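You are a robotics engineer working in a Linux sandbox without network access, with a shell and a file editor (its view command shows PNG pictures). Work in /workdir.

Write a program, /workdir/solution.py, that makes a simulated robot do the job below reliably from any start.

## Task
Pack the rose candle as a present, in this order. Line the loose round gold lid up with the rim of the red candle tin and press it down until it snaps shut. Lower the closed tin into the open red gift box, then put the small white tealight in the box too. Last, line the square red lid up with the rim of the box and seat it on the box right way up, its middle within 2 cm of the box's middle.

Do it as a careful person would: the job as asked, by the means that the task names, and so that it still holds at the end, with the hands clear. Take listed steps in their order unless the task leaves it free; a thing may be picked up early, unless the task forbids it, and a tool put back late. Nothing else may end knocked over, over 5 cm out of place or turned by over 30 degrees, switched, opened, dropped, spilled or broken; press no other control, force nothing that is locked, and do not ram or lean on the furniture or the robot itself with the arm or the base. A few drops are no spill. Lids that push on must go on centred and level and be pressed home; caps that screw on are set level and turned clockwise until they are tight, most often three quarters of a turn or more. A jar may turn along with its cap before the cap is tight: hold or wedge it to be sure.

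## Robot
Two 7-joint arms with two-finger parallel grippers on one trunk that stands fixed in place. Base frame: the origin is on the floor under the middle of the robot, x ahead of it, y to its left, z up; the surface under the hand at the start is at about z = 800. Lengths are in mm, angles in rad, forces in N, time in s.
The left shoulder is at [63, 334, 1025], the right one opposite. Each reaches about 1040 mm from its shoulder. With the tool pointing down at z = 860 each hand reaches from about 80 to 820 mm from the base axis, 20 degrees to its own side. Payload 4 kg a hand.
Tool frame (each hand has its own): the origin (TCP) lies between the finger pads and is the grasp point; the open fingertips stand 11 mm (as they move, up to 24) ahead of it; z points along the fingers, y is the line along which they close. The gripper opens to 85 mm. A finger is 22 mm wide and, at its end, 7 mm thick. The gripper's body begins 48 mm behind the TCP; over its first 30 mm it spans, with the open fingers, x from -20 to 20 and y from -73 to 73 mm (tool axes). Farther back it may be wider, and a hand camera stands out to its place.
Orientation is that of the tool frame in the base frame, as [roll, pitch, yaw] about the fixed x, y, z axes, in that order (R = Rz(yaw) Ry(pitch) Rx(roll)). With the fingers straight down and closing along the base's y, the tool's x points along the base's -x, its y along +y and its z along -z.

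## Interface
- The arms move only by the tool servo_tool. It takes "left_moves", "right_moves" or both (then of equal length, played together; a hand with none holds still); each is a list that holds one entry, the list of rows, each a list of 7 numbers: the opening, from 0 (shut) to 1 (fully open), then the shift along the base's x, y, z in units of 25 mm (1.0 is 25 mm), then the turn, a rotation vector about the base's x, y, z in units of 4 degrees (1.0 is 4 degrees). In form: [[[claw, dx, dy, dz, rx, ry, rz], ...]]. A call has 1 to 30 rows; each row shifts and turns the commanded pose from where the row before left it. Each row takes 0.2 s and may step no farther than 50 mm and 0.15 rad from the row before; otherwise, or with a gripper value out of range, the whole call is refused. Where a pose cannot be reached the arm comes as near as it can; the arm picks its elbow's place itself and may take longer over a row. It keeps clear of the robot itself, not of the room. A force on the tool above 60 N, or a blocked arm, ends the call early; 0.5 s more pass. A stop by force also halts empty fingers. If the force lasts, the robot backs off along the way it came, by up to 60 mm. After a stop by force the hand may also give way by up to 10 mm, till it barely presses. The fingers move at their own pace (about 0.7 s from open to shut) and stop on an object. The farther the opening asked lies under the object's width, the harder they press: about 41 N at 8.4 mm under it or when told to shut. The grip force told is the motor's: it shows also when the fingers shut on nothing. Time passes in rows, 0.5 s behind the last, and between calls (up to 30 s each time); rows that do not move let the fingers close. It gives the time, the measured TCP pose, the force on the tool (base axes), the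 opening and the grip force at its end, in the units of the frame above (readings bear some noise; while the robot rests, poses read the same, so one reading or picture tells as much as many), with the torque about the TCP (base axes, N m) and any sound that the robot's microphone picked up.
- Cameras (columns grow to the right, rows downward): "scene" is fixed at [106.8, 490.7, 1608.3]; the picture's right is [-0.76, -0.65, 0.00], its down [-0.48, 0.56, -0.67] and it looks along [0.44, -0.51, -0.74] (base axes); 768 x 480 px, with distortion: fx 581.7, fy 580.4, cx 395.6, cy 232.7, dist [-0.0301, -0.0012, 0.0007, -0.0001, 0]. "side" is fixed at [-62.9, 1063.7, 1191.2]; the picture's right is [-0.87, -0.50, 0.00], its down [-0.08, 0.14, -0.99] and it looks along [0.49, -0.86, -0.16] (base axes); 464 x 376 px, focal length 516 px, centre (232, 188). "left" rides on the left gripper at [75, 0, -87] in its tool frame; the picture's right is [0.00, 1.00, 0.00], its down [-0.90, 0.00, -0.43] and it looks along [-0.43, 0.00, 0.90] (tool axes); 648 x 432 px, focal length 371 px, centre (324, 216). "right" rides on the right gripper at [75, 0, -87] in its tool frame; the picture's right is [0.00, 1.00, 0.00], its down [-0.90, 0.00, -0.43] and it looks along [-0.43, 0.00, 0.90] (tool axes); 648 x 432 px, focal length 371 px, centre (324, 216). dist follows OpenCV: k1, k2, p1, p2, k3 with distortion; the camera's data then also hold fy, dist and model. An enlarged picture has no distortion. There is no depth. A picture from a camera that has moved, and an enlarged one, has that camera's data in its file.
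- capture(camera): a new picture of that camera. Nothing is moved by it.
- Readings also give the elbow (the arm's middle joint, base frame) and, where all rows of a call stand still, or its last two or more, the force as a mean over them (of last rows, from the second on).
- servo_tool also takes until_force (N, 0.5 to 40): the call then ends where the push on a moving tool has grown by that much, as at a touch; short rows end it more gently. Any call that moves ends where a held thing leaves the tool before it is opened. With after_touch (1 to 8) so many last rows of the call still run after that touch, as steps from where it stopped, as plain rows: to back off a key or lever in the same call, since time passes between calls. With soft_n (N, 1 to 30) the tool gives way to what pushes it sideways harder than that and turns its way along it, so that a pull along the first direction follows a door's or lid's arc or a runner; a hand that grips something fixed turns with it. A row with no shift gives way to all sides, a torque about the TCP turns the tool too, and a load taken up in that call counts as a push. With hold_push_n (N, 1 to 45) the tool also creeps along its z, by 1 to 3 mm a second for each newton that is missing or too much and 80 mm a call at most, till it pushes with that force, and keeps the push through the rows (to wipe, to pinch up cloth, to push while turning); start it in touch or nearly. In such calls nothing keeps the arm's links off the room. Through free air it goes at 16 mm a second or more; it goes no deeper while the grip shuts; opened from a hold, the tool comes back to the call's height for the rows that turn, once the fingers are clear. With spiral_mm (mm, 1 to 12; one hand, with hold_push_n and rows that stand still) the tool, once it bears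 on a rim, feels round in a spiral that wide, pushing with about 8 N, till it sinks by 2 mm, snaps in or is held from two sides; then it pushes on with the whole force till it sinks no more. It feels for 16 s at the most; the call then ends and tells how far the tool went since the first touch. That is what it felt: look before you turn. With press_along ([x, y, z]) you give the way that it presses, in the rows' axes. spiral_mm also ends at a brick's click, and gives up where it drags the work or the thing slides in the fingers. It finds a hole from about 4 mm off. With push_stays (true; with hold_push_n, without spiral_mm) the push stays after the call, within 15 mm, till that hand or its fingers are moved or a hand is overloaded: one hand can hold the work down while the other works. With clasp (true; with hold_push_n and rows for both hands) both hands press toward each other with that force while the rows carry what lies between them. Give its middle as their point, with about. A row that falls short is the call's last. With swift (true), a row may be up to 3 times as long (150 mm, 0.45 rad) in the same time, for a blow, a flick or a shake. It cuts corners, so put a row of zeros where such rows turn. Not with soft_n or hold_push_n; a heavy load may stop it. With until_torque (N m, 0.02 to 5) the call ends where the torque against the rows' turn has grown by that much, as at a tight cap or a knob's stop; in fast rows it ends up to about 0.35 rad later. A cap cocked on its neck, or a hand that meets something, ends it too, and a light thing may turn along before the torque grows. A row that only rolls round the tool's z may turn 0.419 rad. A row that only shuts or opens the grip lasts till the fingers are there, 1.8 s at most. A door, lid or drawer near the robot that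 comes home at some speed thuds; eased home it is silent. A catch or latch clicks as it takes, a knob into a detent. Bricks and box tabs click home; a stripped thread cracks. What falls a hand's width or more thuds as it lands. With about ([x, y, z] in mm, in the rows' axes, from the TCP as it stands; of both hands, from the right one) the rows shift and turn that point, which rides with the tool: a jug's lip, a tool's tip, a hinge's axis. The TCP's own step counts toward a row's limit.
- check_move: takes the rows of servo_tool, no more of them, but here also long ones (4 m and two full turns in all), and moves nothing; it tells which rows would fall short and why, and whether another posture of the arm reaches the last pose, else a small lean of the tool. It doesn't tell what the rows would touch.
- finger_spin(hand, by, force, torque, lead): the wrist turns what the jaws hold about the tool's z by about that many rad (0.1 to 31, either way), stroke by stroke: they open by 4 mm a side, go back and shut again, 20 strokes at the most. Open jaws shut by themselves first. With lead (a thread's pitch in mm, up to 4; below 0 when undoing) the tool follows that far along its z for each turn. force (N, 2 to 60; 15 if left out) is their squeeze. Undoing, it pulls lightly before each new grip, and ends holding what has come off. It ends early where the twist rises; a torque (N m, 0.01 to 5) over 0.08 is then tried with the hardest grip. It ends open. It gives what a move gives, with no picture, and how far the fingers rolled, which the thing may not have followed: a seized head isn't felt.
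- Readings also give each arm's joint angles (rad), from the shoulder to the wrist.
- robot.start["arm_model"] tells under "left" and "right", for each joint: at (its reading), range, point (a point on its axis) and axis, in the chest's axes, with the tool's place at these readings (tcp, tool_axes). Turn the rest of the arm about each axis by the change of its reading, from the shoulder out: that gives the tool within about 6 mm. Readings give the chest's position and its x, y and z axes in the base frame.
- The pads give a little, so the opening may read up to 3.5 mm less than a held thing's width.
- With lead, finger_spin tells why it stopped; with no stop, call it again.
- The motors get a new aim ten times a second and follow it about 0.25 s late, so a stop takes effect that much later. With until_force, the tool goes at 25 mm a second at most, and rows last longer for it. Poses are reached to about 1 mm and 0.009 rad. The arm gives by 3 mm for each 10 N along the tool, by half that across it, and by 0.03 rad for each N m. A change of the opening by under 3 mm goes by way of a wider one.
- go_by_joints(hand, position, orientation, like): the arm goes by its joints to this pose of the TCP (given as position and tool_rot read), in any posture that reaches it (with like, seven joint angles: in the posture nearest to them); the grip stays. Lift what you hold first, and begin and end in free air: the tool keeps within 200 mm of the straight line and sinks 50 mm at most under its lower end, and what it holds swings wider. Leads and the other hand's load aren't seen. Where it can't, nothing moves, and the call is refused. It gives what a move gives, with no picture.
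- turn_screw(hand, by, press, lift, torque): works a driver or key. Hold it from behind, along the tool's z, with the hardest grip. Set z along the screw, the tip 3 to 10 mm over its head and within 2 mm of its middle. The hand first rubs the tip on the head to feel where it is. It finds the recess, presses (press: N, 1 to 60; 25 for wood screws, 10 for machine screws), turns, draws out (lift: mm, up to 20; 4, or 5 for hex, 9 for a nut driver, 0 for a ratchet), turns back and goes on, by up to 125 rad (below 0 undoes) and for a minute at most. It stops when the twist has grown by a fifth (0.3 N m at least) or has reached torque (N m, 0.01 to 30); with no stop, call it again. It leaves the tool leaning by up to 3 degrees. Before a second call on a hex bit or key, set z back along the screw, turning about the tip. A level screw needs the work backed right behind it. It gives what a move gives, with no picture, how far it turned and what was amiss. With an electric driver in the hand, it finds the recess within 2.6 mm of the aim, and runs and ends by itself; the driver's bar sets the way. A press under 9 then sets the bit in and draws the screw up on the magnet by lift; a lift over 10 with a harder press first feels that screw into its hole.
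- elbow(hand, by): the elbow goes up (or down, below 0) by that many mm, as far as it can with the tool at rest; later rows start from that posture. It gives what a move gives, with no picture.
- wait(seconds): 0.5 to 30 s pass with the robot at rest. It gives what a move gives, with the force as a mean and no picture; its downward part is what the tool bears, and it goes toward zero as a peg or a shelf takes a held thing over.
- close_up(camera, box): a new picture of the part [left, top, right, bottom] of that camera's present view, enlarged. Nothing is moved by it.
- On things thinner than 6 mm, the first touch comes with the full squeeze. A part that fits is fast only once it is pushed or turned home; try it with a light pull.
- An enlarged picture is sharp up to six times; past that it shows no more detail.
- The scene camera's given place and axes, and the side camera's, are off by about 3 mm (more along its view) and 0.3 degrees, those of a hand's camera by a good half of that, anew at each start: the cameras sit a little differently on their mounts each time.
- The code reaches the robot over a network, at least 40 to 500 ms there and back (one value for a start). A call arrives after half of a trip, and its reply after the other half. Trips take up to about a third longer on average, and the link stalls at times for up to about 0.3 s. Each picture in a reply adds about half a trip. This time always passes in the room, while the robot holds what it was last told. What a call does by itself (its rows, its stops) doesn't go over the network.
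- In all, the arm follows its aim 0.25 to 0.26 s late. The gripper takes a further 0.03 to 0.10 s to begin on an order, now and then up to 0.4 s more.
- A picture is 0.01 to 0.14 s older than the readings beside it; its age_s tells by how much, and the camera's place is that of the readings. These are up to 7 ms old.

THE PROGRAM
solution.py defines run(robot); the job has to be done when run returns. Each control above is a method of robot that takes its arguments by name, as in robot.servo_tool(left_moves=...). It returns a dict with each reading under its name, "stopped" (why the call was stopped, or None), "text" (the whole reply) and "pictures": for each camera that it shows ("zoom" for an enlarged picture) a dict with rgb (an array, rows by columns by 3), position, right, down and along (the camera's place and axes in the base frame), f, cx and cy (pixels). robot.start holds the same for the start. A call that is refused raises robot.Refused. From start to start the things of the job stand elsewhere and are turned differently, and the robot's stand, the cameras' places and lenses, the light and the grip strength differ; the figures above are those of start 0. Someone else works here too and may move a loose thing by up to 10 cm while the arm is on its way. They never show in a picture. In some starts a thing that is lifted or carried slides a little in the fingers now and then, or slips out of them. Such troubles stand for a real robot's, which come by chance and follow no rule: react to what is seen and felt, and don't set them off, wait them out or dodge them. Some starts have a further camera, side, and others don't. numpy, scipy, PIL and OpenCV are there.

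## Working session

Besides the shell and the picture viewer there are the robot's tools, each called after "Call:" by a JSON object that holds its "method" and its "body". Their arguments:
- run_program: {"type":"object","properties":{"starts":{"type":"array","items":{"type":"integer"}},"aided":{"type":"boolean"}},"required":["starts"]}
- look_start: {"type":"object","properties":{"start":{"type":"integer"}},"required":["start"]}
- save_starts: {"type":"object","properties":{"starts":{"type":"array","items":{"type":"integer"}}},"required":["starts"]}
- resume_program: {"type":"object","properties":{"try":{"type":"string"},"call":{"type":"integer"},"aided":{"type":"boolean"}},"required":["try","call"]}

Start 0 reads:
time: 0.0
left_position: [328.5, 183.7, 1210.7]
left_tool_rot: [-3.141, 0.0, 3.142]
left_force: [0.2, 0.2, 0.4]
left_torque: [0.0, -0.03, 0.0]
left_opening: 85.3
left_finger_force: 0.0
left_joint angles: [0.693, -0.005, 0.197, 1.337, 0.002, 1.81, 2.646]
left_elbow: [60.7, 332.2, 1445.8]
right_position: [445.1, -115.2, 1126.6]
right_tool_rot: [3.141, 0.0, -3.141]
right_force: [0.3, -0.6, -0.2]
right_torque: [0.0, -0.02, -0.02]
right_opening: 85.3
right_finger_force: 0.1
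right_joint angles: [0.248, 0.335, -0.394, 1.222, 0.127, 1.609, 2.524]
right_elbow: [192.9, -303.2, 1425.2]
chest position: [0.0, 0.1, 1024.9]
chest axes: [[1.0, -0.0002, 0.0], [0.0002, 1.0, 0.0], [0.0, 0.0, 1.0]]
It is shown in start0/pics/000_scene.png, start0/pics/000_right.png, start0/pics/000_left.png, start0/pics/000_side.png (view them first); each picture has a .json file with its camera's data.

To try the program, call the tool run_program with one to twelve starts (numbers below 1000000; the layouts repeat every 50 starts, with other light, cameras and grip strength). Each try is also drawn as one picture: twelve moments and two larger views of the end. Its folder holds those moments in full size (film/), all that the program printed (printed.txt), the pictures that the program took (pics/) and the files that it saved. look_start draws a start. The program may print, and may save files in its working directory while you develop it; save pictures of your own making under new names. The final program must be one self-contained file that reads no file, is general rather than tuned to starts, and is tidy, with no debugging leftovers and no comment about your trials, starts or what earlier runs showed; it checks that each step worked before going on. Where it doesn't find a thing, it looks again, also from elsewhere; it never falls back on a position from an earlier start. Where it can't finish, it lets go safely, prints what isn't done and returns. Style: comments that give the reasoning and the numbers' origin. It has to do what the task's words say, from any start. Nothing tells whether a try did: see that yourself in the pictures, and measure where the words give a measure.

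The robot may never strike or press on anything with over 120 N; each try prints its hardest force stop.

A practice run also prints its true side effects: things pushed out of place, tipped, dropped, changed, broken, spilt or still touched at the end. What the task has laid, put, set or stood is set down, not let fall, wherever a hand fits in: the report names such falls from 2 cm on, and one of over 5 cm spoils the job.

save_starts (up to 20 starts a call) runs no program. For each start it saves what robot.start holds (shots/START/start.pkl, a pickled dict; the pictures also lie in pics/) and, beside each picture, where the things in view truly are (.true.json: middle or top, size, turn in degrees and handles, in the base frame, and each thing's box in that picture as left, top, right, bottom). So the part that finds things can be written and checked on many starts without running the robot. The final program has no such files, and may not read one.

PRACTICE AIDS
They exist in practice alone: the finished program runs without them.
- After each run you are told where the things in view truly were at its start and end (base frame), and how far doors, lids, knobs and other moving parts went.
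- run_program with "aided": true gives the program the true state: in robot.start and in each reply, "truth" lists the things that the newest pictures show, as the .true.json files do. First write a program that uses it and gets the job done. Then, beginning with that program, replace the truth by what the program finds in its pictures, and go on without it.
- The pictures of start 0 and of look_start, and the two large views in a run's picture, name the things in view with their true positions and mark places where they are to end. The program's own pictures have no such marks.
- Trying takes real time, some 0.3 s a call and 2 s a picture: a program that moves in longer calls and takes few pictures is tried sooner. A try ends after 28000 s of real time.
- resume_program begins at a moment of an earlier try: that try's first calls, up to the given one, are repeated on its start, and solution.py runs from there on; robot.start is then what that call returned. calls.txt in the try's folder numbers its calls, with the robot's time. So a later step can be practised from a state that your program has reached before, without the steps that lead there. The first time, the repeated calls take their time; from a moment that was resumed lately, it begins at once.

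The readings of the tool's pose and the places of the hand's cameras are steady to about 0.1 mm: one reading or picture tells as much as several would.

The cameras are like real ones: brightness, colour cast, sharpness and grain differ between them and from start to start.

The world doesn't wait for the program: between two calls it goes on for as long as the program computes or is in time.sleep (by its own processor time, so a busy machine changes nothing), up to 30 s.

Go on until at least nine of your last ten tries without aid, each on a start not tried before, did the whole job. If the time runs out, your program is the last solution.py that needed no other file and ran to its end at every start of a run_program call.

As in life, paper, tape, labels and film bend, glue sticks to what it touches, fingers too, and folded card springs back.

```bash
cd /workdir; ls -laR . | head -50; for f in start0/pics/*.json; do echo $f; cat $f; echo; done; nproc; free -g; python3 -c "import cv2,scipy,numpy;print(cv2.__version__,scipy.__version__,numpy.__version__)"
```

```text
.:
total 16
drwxr-xr-x  4 agent agent 4096 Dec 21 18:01 .
drwxr-xr-x 22 root  root  4096 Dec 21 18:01 ..
drwxr-xr-x  2 agent agent 4096 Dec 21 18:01 pics
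drwxr-xr-x  3 agent agent 4096 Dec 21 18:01 start0

./pics:
total 8
drwxr-xr-x 2 agent agent 4096 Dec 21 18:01 .
drwxr-xr-x 4 agent agent 4096 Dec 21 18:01 ..

./start0:
total 12
drwxr-xr-x 3 agent agent 4096 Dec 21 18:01 .
drwxr-xr-x 4 agent agent 4096 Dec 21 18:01 ..
drwxr-xr-x 2 agent agent 4096 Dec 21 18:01 pics

./start0/pics:
total 1404
drwxr-xr-x 2 agent agent   4096 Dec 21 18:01 .
drwxr-xr-x 3 agent agent   4096 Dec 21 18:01 ..
-rw-r--r-- 1 agent agent    193 Jan  1  1970 000_left.json
-rw-r--r-- 1 agent agent 356001 Jan  1  1970 000_left.png
-rw-r--r-- 1 agent agent    192 Jan  1  1970 000_right.json
-rw-r--r-- 1 agent agent 347842 Jan  1  1970 000_right.png
-rw-r--r-- 1 agent agent    277 Jan  1  1970 000_scene.json
-rw-r--r-- 1 agent agent 460029 Jan  1  1970 000_scene.png
-rw-r--r-- 1 agent agent    198 Jan  1  1970 000_side.json
-rw-r--r-- 1 agent agent 243300 Jan  1  1970 000_side.png
start0/pics/000_left.json
{"position": [253.2, 184.0, 1298.6], "right": [0.0007, 1.0, -0.0005], "down": [0.902, -0.0005, 0.4317], "along": [0.4317, -0.0007, -0.902], "f": 371.1, "cx": 324.0, "cy": 216.0, "age_s": 0.102}
start0/pics/000_right.json
{"position": [369.9, -114.6, 1213.9], "right": [0.0002, 1.0, -0.0003], "down": [0.9021, -0.0, 0.4316], "along": [0.4316, -0.0004, -0.9021], "f": 371.1, "cx": 324.0, "cy": 216.0, "age_s": 0.11}
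start0/pics/000_scene.json
{"position": [106.8, 490.7, 1608.3], "right": [-0.7595, -0.6505, 0.0], "down": [-0.4803, 0.5608, -0.6744], "along": [0.4387, -0.5122, -0.7384], "f": 581.7, "cx": 395.6, "cy": 232.7, "fy": 580.4, "dist": [-0.0301, -0.0012, 0.0007, -0.0001, 0], "model": "radial", "age_s": 0.097}
start0/pics/000_side.json
{"position": [-62.9, 1063.7, 1191.2], "right": [-0.8684, -0.4959, 0.0], "down": [-0.0815, 0.1427, -0.9864], "along": [0.4891, -0.8566, -0.1643], "f": 516.5, "cx": 232.0, "cy": 188.0, "age_s": 0.098}
2
               total        used        free      shared  buff/cache   available
Mem:               3           0           3           0           0           3
Swap:              0           0           0
4.12.0 1.16.1 2.3.5
```

View /workdir/start0/pics/000_scene.png

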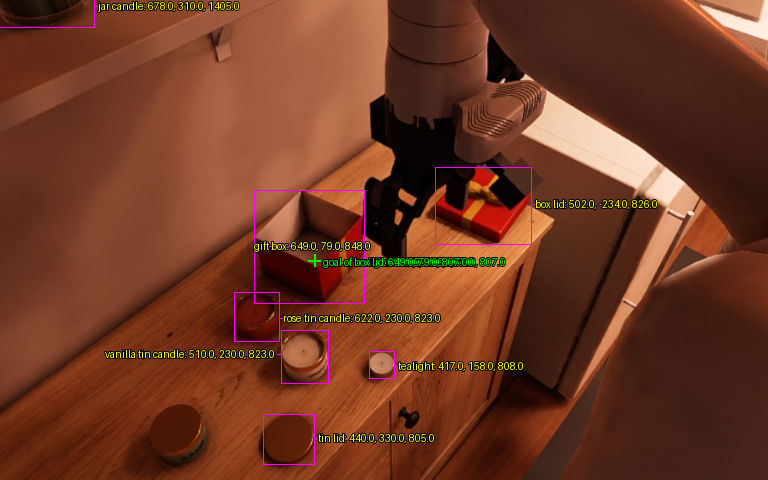

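View /workdir/start0/pics/000_right.png

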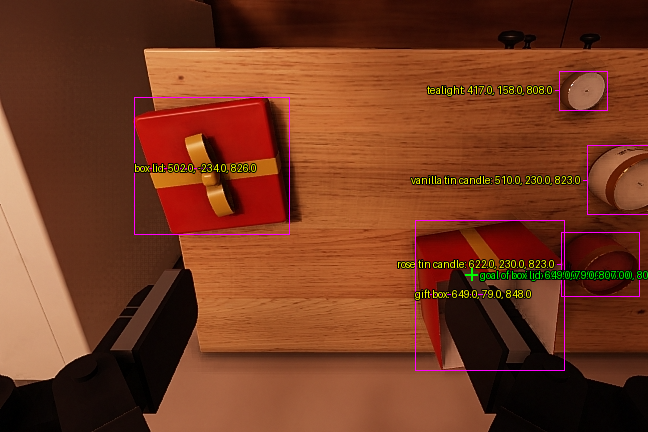

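View /workdir/start0/pics/000_left.png

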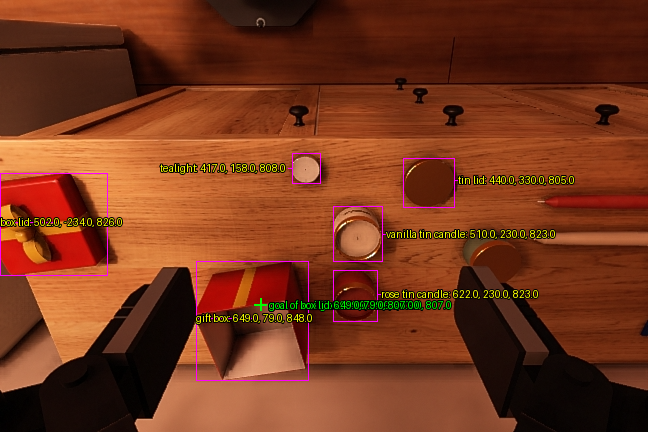

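View /workdir/start0/pics/000_side.png

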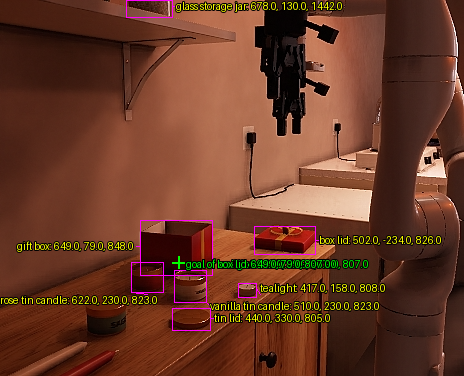

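Call:
{"method": "save_starts", "body": {"starts": [0,1,2,3,4,5,6,7,8,9,10,11,12,13,14,15,16,17,18,19]}}

```text
shots/0: start.pkl, pics/000_scene.true.json, pics/000_right.true.json, pics/000_left.true.json, pics/000_side.true.json
shots/1: start.pkl, pics/000_scene.true.json, pics/000_right.true.json, pics/000_left.true.json, pics/000_side.true.json
shots/2: start.pkl, pics/000_scene.true.json, pics/000_right.true.json, pics/000_left.true.json, pics/000_side.true.json
shots/3: start.pkl, pics/000_scene.true.json, pics/000_right.true.json, pics/000_left.true.json, pics/000_side.true.json
shots/4: start.pkl, pics/000_scene.true.json, pics/000_right.true.json, pics/000_left.true.json, pics/000_side.true.json
shots/5: start.pkl, pics/000_scene.true.json, pics/000_right.true.json, pics/000_left.true.json, pics/000_side.true.json
shots/6: start.pkl, pics/000_scene.true.json, pics/000_right.true.json, pics/000_left.true.json, pics/000_side.true.json
shots/7: start.pkl, pics/000_scene.true.json, pics/000_right.true.json, pics/000_left.true.json, pics/000_side.true.json
shots/8: start.pkl, pics/000_scene.true.json, pics/000_right.true.json, pics/000_left.true.json, pics/000_side.true.json
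shots/9: start.pkl, pics/000_scene.true.json, pics/000_right.true.json, pics/000_left.true.json, pics/000_side.true.json
shots/10: start.pkl, pics/000_scene.true.json, pics/000_right.true.json, pics/000_left.true.json, pics/000_side.true.json
shots/11: start.pkl, pics/000_scene.true.json, pics/000_right.true.json, pics/000_left.true.json, pics/000_side.true.json
shots/12: start.pkl, pics/000_scene.true.json, pics/000_right.true.json, pics/000_left.true.json, pics/000_side.true.json
shots/13: start.pkl, pics/000_scene.true.json, pics/000_right.true.json, pics/000_left.true.json, pics/000_side.true.json
shots/14: start.pkl, pics/000_scene.true.json, pics/000_right.true.json, pics/000_left.true.json, pics/000_side.true.json
shots/15: start.pkl, pics/000_scene.true.json, pics/000_right.true.json, pics/000_left.true.json, pics/000_side.true.json
shots/16: start.pkl, pics/000_scene.true.json, pics/000_right.true.json, pics/000_left.true.json, pics/000_side.true.json
shots/17: start.pkl, pics/000_scene.true.json, pics/000_right.true.json, pics/000_left.true.json, pics/000_side.true.json
shots/18: start.pkl, pics/000_scene.true.json, pics/000_right.true.json, pics/000_left.true.json, pics/000_side.true.json
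shots/19: start.pkl, pics/000_scene.true.json, pics/000_right.true.json, pics/000_left.true.json, pics/000_side.true.json
```

```bash
cd /workdir; ls -R shots/0; cat shots/0/pics/000_scene.true.json; echo; cat shots/0/pics/000_left.true.json; python3 -c "
import pickle
d=pickle.load(open('shots/0/start.pkl','rb'))
for k,v in d.items():
    if k!='pictures': print(k, ':', v)
for k,v in d['pictures'].items(): print(k,{a:(b if a!='rgb' else b.shape) for a,b in v.items()})
"
```

```text
shots/0:
pics
start.pkl

shots/0/pics:
000_left.json
000_left.png
000_left.true.json
000_right.json
000_right.png
000_right.true.json
000_scene.json
000_scene.png
000_scene.true.json
000_side.json
000_side.png
000_side.true.json
{"time_s": 0.0, "things": [{"name": "rose tin candle", "centre": [622.0, 230.0, 823.0], "size": [66.0, 66.0, 46.0], "yaw": 35.0, "tilt": 0, "foot_top_z": [800.0, 846.0], "box": [234, 292, 279, 341]}, {"name": "gift box", "centre": [649.0, 79.0, 848.0], "size": [131.0, 131.0, 97.0], "yaw": -79.0, "tilt": 0, "foot_top_z": [800.0, 897.0], "box": [254, 190, 364, 303]}, {"name": "tealight", "centre": [417.0, 158.0, 808.0], "size": [38.0, 38.0, 17.0], "yaw": -175.0, "tilt": 0, "foot_top_z": [800.0, 817.0], "box": [369, 351, 394, 378]}, {"name": "box lid", "centre": [502.0, -234.0, 826.0], "size": [139.0, 139.0, 52.0], "yaw": -173.0, "tilt": 0, "foot_top_z": [800.0, 852.0], "box": [435, 167, 531, 244]}, {"name": "glass storage jar", "centre": [678.0, 130.0, 1442.0], "size": [100.0, 100.0, 164.0], "yaw": -90.0, "tilt": 0, "foot_top_z": [1360.0, 1524.0]}, {"name": "jar candle", "centre": [678.0, 310.0, 1405.0], "size": [80.0, 80.0, 90.0], "yaw": -90.0, "tilt": 0, "foot_top_z": [1360.0, 1450.0], "box": [-5, -18, 94, 27]}, {"name": "vanilla tin candle", "centre": [510.0, 230.0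, 823.0], "size": [66.0, 66.0, 46.0], "yaw": -90.0, "tilt": 0, "foot_top_z": [800.0, 846.0], "box": [281, 330, 328, 383]}, {"name": "tin lid", "centre": [440.0, 330.0, 805.0], "size": [72.0, 70.0, 11.0], "yaw": -90.0, "tilt": 0, "foot_top_z": [800.0, 811.0], "box": [263, 414, 314, 464]}]}
{"time_s": 0.0, "things": [{"name": "rose tin candle", "centre": [622.0, 230.0, 823.0], "size": [66.0, 66.0, 46.0], "yaw": 35.0, "tilt": 0, "foot_top_z": [800.0, 846.0], "box": [333, 270, 377, 321]}, {"name": "gift box", "centre": [649.0, 79.0, 848.0], "size": [131.0, 131.0, 97.0], "yaw": -79.0, "tilt": 0, "foot_top_z": [800.0, 897.0], "box": [196, 261, 308, 380]}, {"name": "tealight", "centre": [417.0, 158.0, 808.0], "size": [38.0, 38.0, 17.0], "yaw": -175.0, "tilt": 0, "foot_top_z": [800.0, 817.0], "box": [292, 153, 320, 183]}, {"name": "box lid", "centre": [502.0, -234.0, 826.0], "size": [139.0, 139.0, 52.0], "yaw": -173.0, "tilt": 0, "foot_top_z": [800.0, 852.0], "box": [0, 173, 107, 275]}, {"name": "glass storage jar", "centre": [678.0, 130.0, 1442.0], "size": [100.0, 100.0, 164.0], "yaw": -90.0, "tilt": 0, "foot_top_z": [1360.0, 1524.0]}, {"name": "jar candle", "centre": [678.0, 310.0, 1405.0], "size": [80.0, 80.0, 90.0], "yaw": -90.0, "tilt": 0, "foot_top_z": [1360.0, 1450.0]}, {"name": "vanilla tin candle", "centre": [510.0, 230.0, 823.0], "size": [66.0, 66.0, 46.0], "yaw": -90.0, "tilt": 0, "foot_top_z": [800.0, 846.0], "box": [333, 206, 382, 261]}, {"name": "tin lid", "centre": [440.0, 330.0, 805.0], "size": [72.0, 70.0, 11.0], "yaw": -90.0, "tilt": 0, "foot_top_z": [800.0, 811.0], "box": [403, 158, 454, 207]}]}stopped : None
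text : time: 0.0
left_position: [328.5, 183.7, 1210.7]
left_tool_rot: [-3.141, 0.0, 3.142]
left_force: [0.2, 0.2, 0.4]
left_torque: [0.0, -0.03, 0.0]
left_opening: 85.3
left_finger_force: 0.0
left_joint angles: [0.693, -0.005, 0.197, 1.337, 0.002, 1.81, 2.646]
left_elbow: [60.7, 332.2, 1445.8]
right_position: [445.1, -115.2, 1126.6]
right_tool_rot: [3.141, 0.0, -3.141]
right_force: [0.3, -0.6, -0.2]
right_torque: [0.0, -0.02, -0.02]
right_opening: 85.3
right_finger_force: 0.1
right_joint angles: [0.248, 0.335, -0.394, 1.222, 0.127, 1.609, 2.524]
right_elbow: [192.9, -303.2, 1425.2]
chest position: [0.0, 0.1, 1024.9]
chest axes: [[1.0, -0.0002, 0.0], [0.0002, 1.0, 0.0], [0.0, 0.0, 1.0]]
time : 0.0
left_position : [328.5, 183.7, 1210.7]
left_tool_rot : [-3.141, 0.0, 3.142]
left_force : [0.2, 0.2, 0.4]
left_torque : [0.0, -0.03, 0.0]
left_opening : 85.3
left_finger_force : 0.0
left_joint angles : [0.693, -0.005, 0.197, 1.337, 0.002, 1.81, 2.646]
left_elbow : [60.7, 332.2, 1445.8]
right_position : [445.1, -115.2, 1126.6]
right_tool_rot : [3.141, 0.0, -3.141]
right_force : [0.3, -0.6, -0.2]
right_torque : [0.0, -0.02, -0.02]
right_opening : 85.3
right_finger_force : 0.1
right_joint angles : [0.248, 0.335, -0.394, 1.222, 0.127, 1.609, 2.524]
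right_elbow : [192.9, -303.2, 1425.2]
chest position : [0.0, 0.1, 1024.9]
chest axes : [[1.0, -0.0002, 0.0], [0.0002, 1.0, 0.0], [0.0, 0.0, 1.0]]
arm_model : {'left': {'at': [0.69307, -0.00541, 0.19757, 1.33675, 0.00105, 1.81026, 2.64662], 'range': [[-3.05433, 3.05433], [-2.19911, 2.19911], [-3.05433, 3.05433], [0.03491, 2.53073], [-3.05433, 3.05433], [-2.04204, 2.04204], [-3.05433, 3.05433]], 'point': [[60.0, 330.0, -128.4], [63.4, 334.1, 0.0], [66.6, 339.8, 210.4], [62.7, 334.9, 420.8], [237.8, 233.0, 470.2], [328.3, 184.0, 495.3], [328.2, 183.8, 327.8]], 'axis': [[0.0, 0.0, -1.0], [0.639, 0.7692, 0.0], [-0.0042, 0.0035, 1.0], [0.4755, 0.8797, -0.0011], [0.8547, -0.4617, 0.2371], [0.4753, 0.8798, 0.0], [0.0, 0.0, -1.0]], 'slides': [False, False, False, False, False, False, False], 'tcp': [328.2, 183.8, 185.8], 'tool_axes': [[-1.0, 0.0003, 0.0], [0.0003, 1.0, 0.0], [0.0, 0.0, -1.0]]}, 'right': {'at': [0.24819, 0.33441, -0.39462, 1.22138, 0.12654, 1.60954, 2.5234], 'range': [[-3.05433, 3.05433], [-2.19911, 2.19911], [-3.05433, 3.05433], [0.03491, 2.53073], [-3.05433, 3.05433], [-2.04204, 2.04204], [-3.05433, 3.05433]], 'point': [[60.0, -330.0, -128.4], [61.3, -335.2, 0.0], [129.8, -324.4, 198.7], [193.1, -302.3, 398.3], [359.1, -176.5, 407.1], [445.3, -115.0, 411.2], [445.2, -114.9, 243.8]], 'axis': [[0.0, 0.0, 1.0], [-0.2457, 0.9694, 0.0], [-0.3182, -0.0806, -0.9446], [-0.5788, 0.8056, 0.1262], [-0.8144, -0.579, -0.0387], [-0.5795, 0.815, 0.0001], [0.0, -0.0001, 1.0]], 'slides': [False, False, False, False, False, False, False], 'tcp': [445.2, -114.9, 101.7], 'tool_axes': [[-1.0, 0.0001, 0.0], [0.0001, 1.0, 0.0001], [0.0, 0.0001, -1.0]]}}
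scene {'position': array([ 106.8,  490.7, 1608.3]), 'right': array([-0.7595, -0.6505,  0.    ]), 'down': array([-0.4803,  0.5608, -0.6744]), 'along': array([ 0.4387, -0.5122, -0.7384]), 'f': 581.7, 'cx': 395.6, 'cy': 232.7, 'fy': 580.4, 'dist': array([-0.0301, -0.0012,  0.0007, -0.0001,  0.    ]), 'model': 'radial', 'age_s': 0.097, 'rgb': (480, 768, 3)}
right {'position': array([ 369.9, -114.6, 1213.9]), 'right': array([ 2.e-04,  1.e+00, -3.e-04]), 'down': array([ 0.9021, -0.    ,  0.4316]), 'along': array([ 4.316e-01, -4.000e-04, -9.021e-01]), 'f': 371.1, 'cx': 324.0, 'cy': 216.0, 'age_s': 0.11, 'rgb': (432, 648, 3)}
left {'position': array([ 253.2,  184. , 1298.6]), 'right': array([ 7.e-04,  1.e+00, -5.e-04]), 'down': array([ 9.020e-01, -5.000e-04,  4.317e-01]), 'along': array([ 4.317e-01, -7.000e-04, -9.020e-01]), 'f': 371.1, 'cx': 324.0, 'cy': 216.0, 'age_s': 0.102, 'rgb': (432, 648, 3)}
side {'position': array([ -62.9, 1063.7, 1191.2]), 'right': array([-0.8684, -0.4959,  0.    ]), 'down': array([-0.0815,  0.1427, -0.9864]), 'along': array([ 0.4891, -0.8566, -0.1643]), 'f': 516.5, 'cx': 232.0, 'cy': 188.0, 'age_s': 0.098, 'rgb': (376, 464, 3)}
```

```bash
cd /workdir; cat > truth.py <<'E'
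import json,glob,pickle
def truth(s):
    T={}
    for f in sorted(glob.glob(f'shots/{s}/pics/*.true.json')):
        for t in json.load(open(f))['things']:
            T.setdefault(t['name'],t)
    return T
E
python3 -c "
from truth import *
for s in range(20):
    T=truth(s); d=pickle.load(open(f'shots/{s}/start.pkl','rb'))
    print(s,list(d['pictures']),d['left_position'],d['right_position'],d['left_tool_rot'],d['chest position'], d['pictures']['scene']['position'])
    for n,t in sorted(T.items()): print('   ',n,t['centre'],t['size'],t['yaw'],t['tilt'],t['foot_top_z'])
"
python3 -c "
from PIL import Image
for cam in ['scene','left','right']:
  for k in range(2):
    W=Image.new('RGB',(648*3,420*4))
    for i in range(12):
        s=k*12+i
        if s>=20: break
        im=Image.open(f'shots/{s}/pics/000_{cam}.png').resize((648,420))
        W.paste(im,((i%3)*648,(i//3)*420))
    W.save(f'pics/m_{cam}{k}.png')
"
```

```text
0 ['scene', 'right', 'left', 'side'] [328.5, 183.7, 1210.7] [445.1, -115.2, 1126.6] [-3.141, 0.0, 3.142] [0.0, 0.1, 1024.9] [ 106.8  490.7 1608.3]
    box lid [502.0, -234.0, 826.0] [139.0, 139.0, 52.0] -173.0 0 [800.0, 852.0]
    gift box [649.0, 79.0, 848.0] [131.0, 131.0, 97.0] -79.0 0 [800.0, 897.0]
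    glass storage jar [678.0, 130.0, 1442.0] [100.0, 100.0, 164.0] -90.0 0 [1360.0, 1524.0]
    jar candle [678.0, 310.0, 1405.0] [80.0, 80.0, 90.0] -90.0 0 [1360.0, 1450.0]
    rose tin candle [622.0, 230.0, 823.0] [66.0, 66.0, 46.0] 35.0 0 [800.0, 846.0]
    tealight [417.0, 158.0, 808.0] [38.0, 38.0, 17.0] -175.0 0 [800.0, 817.0]
    tin lid [440.0, 330.0, 805.0] [72.0, 70.0, 11.0] -90.0 0 [800.0, 811.0]
    vanilla tin candle [510.0, 230.0, 823.0] [66.0, 66.0, 46.0] -90.0 0 [800.0, 846.0]
1 ['scene', 'right', 'left', 'side'] [402.9, 221.7, 1160.5] [358.5, -114.1, 1143.5] [-3.141, 0.0, -3.141] [-0.0, 0.0, 1024.9] [ 134.7  700.6 1463.6]
    box lid [690.0, -306.0, 826.0] [139.0, 139.0, 52.0] 156.0 0 [800.0, 852.0]
    gift box [525.0, -40.0, 848.0] [131.0, 131.0, 97.0] 4.0 0 [800.0, 897.0]
    jar candle [728.0, 210.0, 1405.0] [80.0, 80.0, 90.0] -90.0 0 [1360.0, 1450.0]
    pillar candle [728.0, 390.0, 1419.0] [68.0, 68.0, 119.0] -90.0 0 [1360.0, 1479.0]
    rose tin candle [775.0, 295.0, 823.0] [66.0, 66.0, 46.0] 127.0 0 [800.0, 846.0]
    sage tin candle [600.0, 330.0, 823.0] [66.0, 66.0, 46.0] -90.0 0 [800.0, 846.0]
    tealight [458.0, 90.0, 808.0] [38.0, 38.0, 17.0] 91.0 0 [800.0, 817.0]
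    tin lid [490.0, 230.0, 805.0] [72.0, 70.0, 11.0] -90.0 0 [800.0, 811.0]
    vanilla tin candle [560.0, 130.0, 823.0] [66.0, 66.0, 46.0] -90.0 0 [800.0, 846.0]
2 ['scene', 'right', 'left', 'side'] [439.9, 133.5, 1088.0] [338.1, -165.2, 1212.9] [-3.142, 0.0, -3.141] [0.1, 0.0, 1024.7] [ 453.1 -777.7 1921.6]
    box lid [492.0, -304.0, 826.0] [139.0, 139.0, 52.0] -1.0 0 [800.0, 852.0]
    gift box [618.0, -130.0, 848.0] [131.0, 131.0, 97.0] 72.0 0 [800.0, 897.0]
    glass storage jar [678.0, 30.0, 1442.0] [100.0, 100.0, 164.0] -90.0 0 [1360.0, 1524.0]
    rose tin candle [653.0, 137.0, 823.0] [66.0, 66.0, 46.0] -78.0 0 [800.0, 846.0]
    sage tin candle [550.0, 330.0, 823.0] [66.0, 66.0, 46.0] -90.0 0 [800.0, 846.0]
    tealight [616.0, 26.0, 808.0] [38.0, 38.0, 17.0] -35.0 0 [800.0, 817.0]
    tin lid [440.0, 230.0, 805.0] [72.0, 70.0, 11.0] -90.0 0 [800.0, 811.0]
    vanilla tin candle [510.0, 130.0, 823.0] [66.0, 66.0, 46.0] -90.0 0 [800.0, 846.0]
3 ['scene', 'right', 'left', 'side'] [434.1, 151.6, 1144.2] [427.0, -170.2, 1127.0] [3.142, 0.0, -3.141] [0.1, -0.1, 1025.0] [ 415.8  484.6 1674.5]
    box lid [626.0, -323.0, 826.0] [139.0, 139.0, 52.0] -91.0 0 [800.0, 852.0]
    gift box [596.0, -103.0, 848.0] [131.0, 131.0, 97.0] 32.0 0 [800.0, 897.0]
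    glass storage jar [678.0, 30.0, 1442.0] [100.0, 100.0, 164.0] -90.0 0 [1360.0, 1524.0]
    jar candle [678.0, 210.0, 1405.0] [80.0, 80.0, 90.0] -90.0 0 [1360.0, 1450.0]
    pillar candle [678.0, 390.0, 1419.0] [68.0, 68.0, 119.0] -90.0 0 [1360.0, 1479.0]
    rose tin candle [640.0, 158.0, 823.0] [66.0, 66.0, 46.0] 48.0 0 [800.0, 846.0]
    sage tin candle [550.0, 330.0, 823.0] [66.0, 66.0, 46.0] -90.0 0 [800.0, 846.0]
    tealight [497.0, 52.0, 808.0] [38.0, 38.0, 17.0] -4.0 0 [800.0, 817.0]
    tin lid [440.0, 230.0, 805.0] [72.0, 70.0, 11.0] -90.0 0 [800.0, 811.0]
    vanilla tin candle [510.0, 130.0, 823.0] [66.0, 66.0, 46.0] -90.0 0 [800.0, 846.0]
4 ['scene', 'right', 'left', 'side'] [329.9, 180.6, 1206.5] [435.4, -147.8, 1088.1] [-3.141, 0.0, -3.142] [-0.1, 0.2, 1024.9] [ 369.8  526.5 1625.8]
    box lid [540.0, -233.0, 826.0] [139.0, 139.0, 52.0] -1.0 0 [800.0, 852.0]
    gift box [468.0, -43.0, 848.0] [131.0, 131.0, 97.0] -137.0 0 [800.0, 897.0]
    glass storage jar [678.0, 80.0, 1442.0] [100.0, 100.0, 164.0] -90.0 0 [1360.0, 1524.0]
    jar candle [678.0, 260.0, 1405.0] [80.0, 80.0, 90.0] -90.0 0 [1360.0, 1450.0]
    rose tin candle [661.0, 105.0, 823.0] [66.0, 66.0, 46.0] -144.0 0 [800.0, 846.0]
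    tealight [608.0, 202.0, 808.0] [38.0, 38.0, 17.0] 12.0 0 [800.0, 817.0]
    tin lid [440.0, 280.0, 805.0] [72.0, 70.0, 11.0] -90.0 0 [800.0, 811.0]
    vanilla tin candle [510.0, 180.0, 823.0] [66.0, 66.0, 46.0] -90.0 0 [800.0, 846.0]
5 ['scene', 'right', 'left', 'side'] [421.7, 342.6, 1133.9] [369.2, -72.7, 1176.8] [3.142, 0.0, -3.141] [0.1, -0.0, 1024.9] [ 721.3 -667.5 1436.3]
    box lid [532.0, -168.0, 826.0] [139.0, 139.0, 52.0] 146.0 0 [800.0, 852.0]
    gift box [679.0, 87.0, 848.0] [131.0, 131.0, 97.0] 176.0 0 [800.0, 897.0]
    rose tin candle [770.0, 353.0, 823.0] [66.0, 66.0, 46.0] -116.0 0 [800.0, 846.0]
    sage tin candle [600.0, 430.0, 823.0] [66.0, 66.0, 46.0] -90.0 0 [800.0, 846.0]
    taper candle [519.0, 590.0, 809.0] [21.0, 21.0, 199.0] 5.0 91 [796.0, 823.0]
    tealight [538.0, 117.0, 808.0] [38.0, 38.0, 17.0] 27.0 0 [800.0, 817.0]
    tin lid [490.0, 330.0, 805.0] [72.0, 70.0, 11.0] -90.0 0 [800.0, 811.0]
    vanilla tin candle [560.0, 230.0, 823.0] [66.0, 66.0, 46.0] -90.0 0 [800.0, 846.0]
6 ['scene', 'right', 'left', 'side'] [405.9, 216.1, 1142.3] [437.1, -141.7, 1143.5] [-3.141, 0.0, -3.142] [0.0, 0.0, 1024.7] [  393.9 -1018.2  1684.2]
    box lid [631.0, -201.0, 826.0] [139.0, 139.0, 52.0] 81.0 0 [800.0, 852.0]
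    gift box [658.0, 12.0, 848.0] [131.0, 131.0, 97.0] 20.0 0 [800.0, 897.0]
    glass storage jar [678.0, 80.0, 1442.0] [100.0, 100.0, 164.0] -90.0 0 [1360.0, 1524.0]
    jar candle [678.0, 260.0, 1405.0] [80.0, 80.0, 90.0] -90.0 0 [1360.0, 1450.0]
    pillar candle [678.0, 440.0, 1419.0] [68.0, 68.0, 119.0] -90.0 0 [1360.0, 1479.0]
    rose tin candle [418.0, 188.0, 823.0] [66.0, 66.0, 46.0] 178.0 0 [800.0, 846.0]
    sage tin candle [550.0, 380.0, 823.0] [66.0, 66.0, 46.0] -90.0 0 [800.0, 846.0]
    tealight [406.0, -61.0, 808.0] [38.0, 38.0, 17.0] -69.0 0 [800.0, 817.0]
    tin lid [440.0, 280.0, 805.0] [72.0, 70.0, 11.0] -90.0 0 [800.0, 811.0]
    vanilla tin candle [510.0, 180.0, 823.0] [66.0, 66.0, 46.0] -90.0 0 [800.0, 846.0]
7 ['scene', 'right', 'left', 'side'] [477.1, 406.6, 1116.7] [446.6, -108.9, 1088.2] [-3.141, 0.002, -3.142] [0.0, -0.1, 1024.9] [ 479.6 -484.4 1702.8]
    box lid [543.0, -231.0, 826.0] [139.0, 139.0, 52.0] -134.0 0 [800.0, 852.0]
    gift box [566.0, 76.0, 848.0] [131.0, 131.0, 97.0] -120.0 0 [800.0, 897.0]
    rose tin candle [742.0, 313.0, 823.0] [66.0, 66.0, 46.0] -5.0 0 [800.0, 846.0]
    sage tin candle [550.0, 430.0, 823.0] [66.0, 66.0, 46.0] -90.0 0 [800.0, 846.0]
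    taper candle [469.0, 590.0, 809.0] [21.0, 21.0, 199.0] 5.0 91 [796.0, 823.0]
    tealight [618.0, 207.0, 808.0] [38.0, 38.0, 17.0] 86.0 0 [800.0, 817.0]
    tin lid [550.0, 430.0, 844.0] [72.0, 70.0, 11.0] -90.0 0 [838.0, 849.0]
    vanilla tin candle [510.0, 230.0, 823.0] [66.0, 66.0, 46.0] -90.0 0 [800.0, 846.0]
8 ['scene', 'right', 'left', 'side'] [383.7, 253.0, 1168.2] [370.9, -63.9, 1162.5] [3.141, 0.0, 3.142] [-0.1, -0.1, 1024.8] [  75.3  558.8 1434.8]
    box lid [645.0, -193.0, 826.0] [139.0, 139.0, 52.0] -83.0 0 [800.0, 852.0]
    gift box [641.0, -8.0, 848.0] [131.0, 131.0, 97.0] -155.0 0 [800.0, 897.0]
    rose tin candle [720.0, 224.0, 823.0] [66.0, 66.0, 46.0] -175.0 0 [800.0, 846.0]
    sage tin candle [600.0, 380.0, 823.0] [66.0, 66.0, 46.0] -90.0 0 [800.0, 846.0]
    tealight [569.0, 272.0, 808.0] [38.0, 38.0, 17.0] -137.0 0 [800.0, 817.0]
    tin lid [490.0, 280.0, 805.0] [72.0, 70.0, 11.0] -90.0 0 [800.0, 811.0]
    vanilla tin candle [560.0, 180.0, 823.0] [66.0, 66.0, 46.0] -90.0 0 [800.0, 846.0]
9 ['scene', 'right', 'left', 'side'] [380.4, 258.0, 1189.8] [359.1, -111.9, 1172.3] [-3.142, 0.0, 3.141] [-0.1, 0.0, 1024.9] [ 643.6 -644.1 1508.8]
    box lid [659.0, -170.0, 826.0] [139.0, 139.0, 52.0] -101.0 0 [800.0, 852.0]
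    gift box [644.0, 48.0, 848.0] [131.0, 131.0, 97.0] -5.0 0 [800.0, 897.0]
    rose tin candle [758.0, 312.0, 823.0] [66.0, 66.0, 46.0] 0.0 0 [800.0, 846.0]
    tealight [502.0, -58.0, 808.0] [38.0, 38.0, 17.0] 180.0 0 [800.0, 817.0]
    tin lid [540.0, 280.0, 805.0] [72.0, 70.0, 11.0] -90.0 0 [800.0, 811.0]
    vanilla tin candle [610.0, 180.0, 823.0] [66.0, 66.0, 46.0] -90.0 0 [800.0, 846.0]
10 ['scene', 'right', 'left', 'side'] [294.0, 589.7, 1170.7] [448.3, -101.5, 1088.3] [3.141, 0.0, 3.141] [0.1, -0.1, 1024.8] [ 418.9  999.2 1512.9]
    box lid [619.0, -298.0, 826.0] [139.0, 139.0, 52.0] -47.0 0 [800.0, 852.0]
    gift box [579.0, -52.0, 848.0] [131.0, 131.0, 97.0] -7.0 0 [800.0, 897.0]
    glass storage jar [678.0, 30.0, 1442.0] [100.0, 100.0, 164.0] -90.0 0 [1360.0, 1524.0]
    rose tin candle [707.0, 342.0, 823.0] [66.0, 66.0, 46.0] -99.0 0 [800.0, 846.0]
    taper candle [469.0, 490.0, 809.0] [21.0, 21.0, 199.0] 5.0 91 [796.0, 823.0]
    tealight [428.0, -86.0, 808.0] [38.0, 38.0, 17.0] 137.0 0 [800.0, 817.0]
    tin lid [440.0, 230.0, 805.0] [72.0, 70.0, 11.0] -90.0 0 [800.0, 811.0]
    vanilla tin candle [510.0, 130.0, 823.0] [66.0, 66.0, 46.0] -90.0 0 [800.0, 846.0]
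11 ['scene', 'right', 'left', 'side'] [416.6, 349.4, 1151.5] [375.3, -26.2, 1122.9] [-3.141, 0.0, 3.141] [0.3, 0.1, 1024.7] [ 440.  -583.7 1608.5]
    box lid [591.0, -184.0, 826.0] [139.0, 139.0, 52.0] -15.0 0 [800.0, 852.0]
    gift box [665.0, 66.0, 848.0] [131.0, 131.0, 97.0] -118.0 0 [800.0, 897.0]
    rose tin candle [734.0, 465.0, 823.0] [66.0, 66.0, 46.0] 20.0 0 [800.0, 846.0]
    sage tin candle [600.0, 430.0, 823.0] [66.0, 66.0, 46.0] -90.0 0 [800.0, 846.0]
    taper candle [519.0, 590.0, 809.0] [21.0, 21.0, 199.0] 5.0 91 [796.0, 823.0]
    tealight [450.0, 240.0, 808.0] [38.0, 38.0, 17.0] -145.0 0 [800.0, 817.0]
    tin lid [490.0, 330.0, 805.0] [72.0, 70.0, 11.0] -90.0 0 [800.0, 811.0]
    vanilla tin candle [560.0, 230.0, 823.0] [66.0, 66.0, 46.0] -90.0 0 [800.0, 846.0]
12 ['scene', 'right', 'left', 'side'] [301.0, 583.9, 1167.4] [441.4, -129.6, 1088.3] [-3.142, 0.0, 3.142] [-0.0, -0.2, 1024.7] [ 658.4 -774.7 1566.5]
    box lid [694.0, -311.0, 826.0] [139.0, 139.0, 52.0] 42.0 0 [800.0, 852.0]
    gift box [626.0, -103.0, 848.0] [131.0, 131.0, 97.0] 162.0 0 [800.0, 897.0]
    rose tin candle [757.0, 327.0, 823.0] [66.0, 66.0, 46.0] 108.0 0 [800.0, 846.0]
    tealight [754.0, 52.0, 808.0] [38.0, 38.0, 17.0] 148.0 0 [800.0, 817.0]
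    vanilla tin candle [610.0, 130.0, 823.0] [66.0, 66.0, 46.0] -90.0 0 [800.0, 846.0]
13 ['scene', 'right', 'left', 'side'] [389.3, 244.3, 1132.0] [435.7, -146.8, 1127.2] [-3.142, 0.0, -3.141] [0.1, -0.1, 1025.1] [ 684.7 -454.6 1699.4]
    box lid [668.0, -193.0, 826.0] [139.0, 139.0, 52.0] 10.0 0 [800.0, 852.0]
    gift box [633.0, -4.0, 848.0] [131.0, 131.0, 97.0] -160.0 0 [800.0, 897.0]
    rose tin candle [783.0, 163.0, 823.0] [66.0, 66.0, 46.0] 162.0 0 [800.0, 846.0]
    sage tin candle [650.0, 430.0, 823.0] [66.0, 66.0, 46.0] -90.0 0 [800.0, 846.0]
    tealight [540.0, 207.0, 808.0] [38.0, 38.0, 17.0] -97.0 0 [800.0, 817.0]
    tin lid [540.0, 330.0, 805.0] [72.0, 70.0, 11.0] -90.0 0 [800.0, 811.0]
    vanilla tin candle [610.0, 230.0, 823.0] [66.0, 66.0, 46.0] -90.0 0 [800.0, 846.0]
14 ['scene', 'right', 'left', 'side'] [396.1, 233.3, 1153.9] [374.6, -35.4, 1119.7] [3.141, 0.0, 3.142] [-0.1, 0.1, 1024.6] [ 623.1 -456.3 1617.6]
    box lid [608.0, -123.0, 826.0] [139.0, 139.0, 52.0] 2.0 0 [800.0, 852.0]
    gift box [532.0, 51.0, 848.0] [131.0, 131.0, 97.0] 27.0 0 [800.0, 897.0]
    glass storage jar [728.0, 130.0, 1442.0] [100.0, 100.0, 164.0] -90.0 0 [1360.0, 1524.0]
    rose tin candle [697.0, 284.0, 823.0] [66.0, 66.0, 46.0] 97.0 0 [800.0, 846.0]
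    sage tin candle [600.0, 430.0, 823.0] [66.0, 66.0, 46.0] -90.0 0 [800.0, 846.0]
    tealight [676.0, 109.0, 808.0] [38.0, 38.0, 17.0] 11.0 0 [800.0, 817.0]
    tin lid [490.0, 330.0, 805.0] [72.0, 70.0, 11.0] -90.0 0 [800.0, 811.0]
    vanilla tin candle [560.0, 230.0, 823.0] [66.0, 66.0, 46.0] -90.0 0 [800.0, 846.0]
15 ['scene', 'right', 'left', 'side'] [317.8, 201.5, 1201.6] [367.6, -79.5, 1155.5] [3.141, 0.0, 3.142] [0.0, 0.2, 1024.8] [ 199.3 -592.4 1594.7]
    box lid [537.0, -235.0, 826.0] [139.0, 139.0, 52.0] 12.0 0 [800.0, 852.0]
    gift box [466.0, 42.0, 848.0] [131.0, 131.0, 97.0] 145.0 0 [800.0, 897.0]
    rose tin candle [627.0, 215.0, 823.0] [66.0, 66.0, 46.0] 36.0 0 [800.0, 846.0]
    tealight [422.0, 206.0, 808.0] [38.0, 38.0, 17.0] 162.0 0 [800.0, 817.0]
    tin lid [440.0, 280.0, 805.0] [72.0, 70.0, 11.0] -90.0 0 [800.0, 811.0]
    vanilla tin candle [510.0, 180.0, 823.0] [66.0, 66.0, 46.0] -90.0 0 [800.0, 846.0]
16 ['scene', 'right', 'left', 'side'] [451.3, 303.0, 1112.2] [359.0, -111.7, 1156.3] [3.142, 0.002, 3.142] [0.2, -0.1, 1024.8] [ 487.  -697.7 1548. ]
    box lid [664.0, -248.0, 826.0] [139.0, 139.0, 52.0] 156.0 0 [800.0, 852.0]
    gift box [670.0, -31.0, 848.0] [131.0, 131.0, 97.0] -23.0 0 [800.0, 897.0]
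    rose tin candle [664.0, 473.0, 823.0] [66.0, 66.0, 46.0] 10.0 0 [800.0, 846.0]
    sage tin candle [600.0, 380.0, 823.0] [66.0, 66.0, 46.0] -90.0 0 [800.0, 846.0]
    taper candle [519.0, 540.0, 809.0] [21.0, 21.0, 199.0] 5.0 91 [796.0, 823.0]
    tealight [715.0, 145.0, 808.0] [38.0, 38.0, 17.0] 4.0 0 [800.0, 817.0]
    tin lid [490.0, 280.0, 805.0] [72.0, 70.0, 11.0] -90.0 0 [800.0, 811.0]
    vanilla tin candle [560.0, 180.0, 823.0] [66.0, 66.0, 46.0] -90.0 0 [800.0, 846.0]
17 ['scene', 'right', 'left', 'side'] [232.6, 629.5, 1172.9] [370.4, -64.7, 1150.3] [-3.142, 0.002, -3.141] [-0.1, -0.0, 1024.8] [ 365.9  985.6 1588.8]
    box lid [577.0, -151.0, 826.0] [139.0, 139.0, 52.0] -74.0 0 [800.0, 852.0]
    gift box [484.0, 39.0, 848.0] [131.0, 131.0, 97.0] 89.0 0 [800.0, 897.0]
    rose tin candle [727.0, 428.0, 823.0] [66.0, 66.0, 46.0] -142.0 0 [800.0, 846.0]
    taper candle [469.0, 590.0, 809.0] [21.0, 21.0, 199.0] 5.0 91 [796.0, 823.0]
    tealight [521.0, 139.0, 808.0] [38.0, 38.0, 17.0] -178.0 0 [800.0, 817.0]
18 ['scene', 'right', 'left', 'side'] [387.0, 381.3, 1162.7] [375.9, 13.5, 1119.3] [3.141, 0.0, -3.142] [-0.1, 0.2, 1024.6] [ 520.7 -670.3 1955.2]
    box lid [536.0, -139.0, 826.0] [139.0, 139.0, 52.0] 36.0 0 [800.0, 852.0]
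    gift box [563.0, 76.0, 848.0] [131.0, 131.0, 97.0] 64.0 0 [800.0, 897.0]
    jar candle [728.0, 310.0, 1405.0] [80.0, 80.0, 90.0] -90.0 0 [1360.0, 1450.0]
    rose tin candle [643.0, 546.0, 823.0] [66.0, 66.0, 46.0] 179.0 0 [800.0, 846.0]
    sage tin candle [600.0, 430.0, 823.0] [66.0, 66.0, 46.0] -90.0 0 [800.0, 846.0]
    taper candle [519.0, 590.0, 809.0] [21.0, 21.0, 199.0] 5.0 91 [796.0, 823.0]
    tealight [638.0, 225.0, 808.0] [38.0, 38.0, 17.0] -103.0 0 [800.0, 817.0]
    tin lid [490.0, 330.0, 805.0] [72.0, 70.0, 11.0] -90.0 0 [800.0, 811.0]
    vanilla tin candle [560.0, 230.0, 823.0] [66.0, 66.0, 46.0] -90.0 0 [800.0, 846.0]
19 ['scene', 'right', 'left', 'side'] [292.4, 591.4, 1175.7] [430.2, -162.2, 1110.7] [-3.141, 0.0, -3.142] [0.1, 0.1, 1024.8] [ 254.6  673.8 1816.5]
    box lid [587.0, -343.0, 826.0] [139.0, 139.0, 52.0] 3.0 0 [800.0, 852.0]
    gift box [656.0, -122.0, 848.0] [131.0, 131.0, 97.0] 76.0 0 [800.0, 897.0]
    rose tin candle [706.0, 367.0, 823.0] [66.0, 66.0, 46.0] 41.0 0 [800.0, 846.0]
    taper candle [519.0, 490.0, 809.0] [21.0, 21.0, 199.0] 5.0 91 [796.0, 823.0]
    tealight [620.0, 205.0, 808.0] [38.0, 38.0, 17.0] -166.0 0 [800.0, 817.0]
    vanilla tin candle [560.0, 130.0, 823.0] [66.0, 66.0, 46.0] -90.0 0 [800.0, 846.0]
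```

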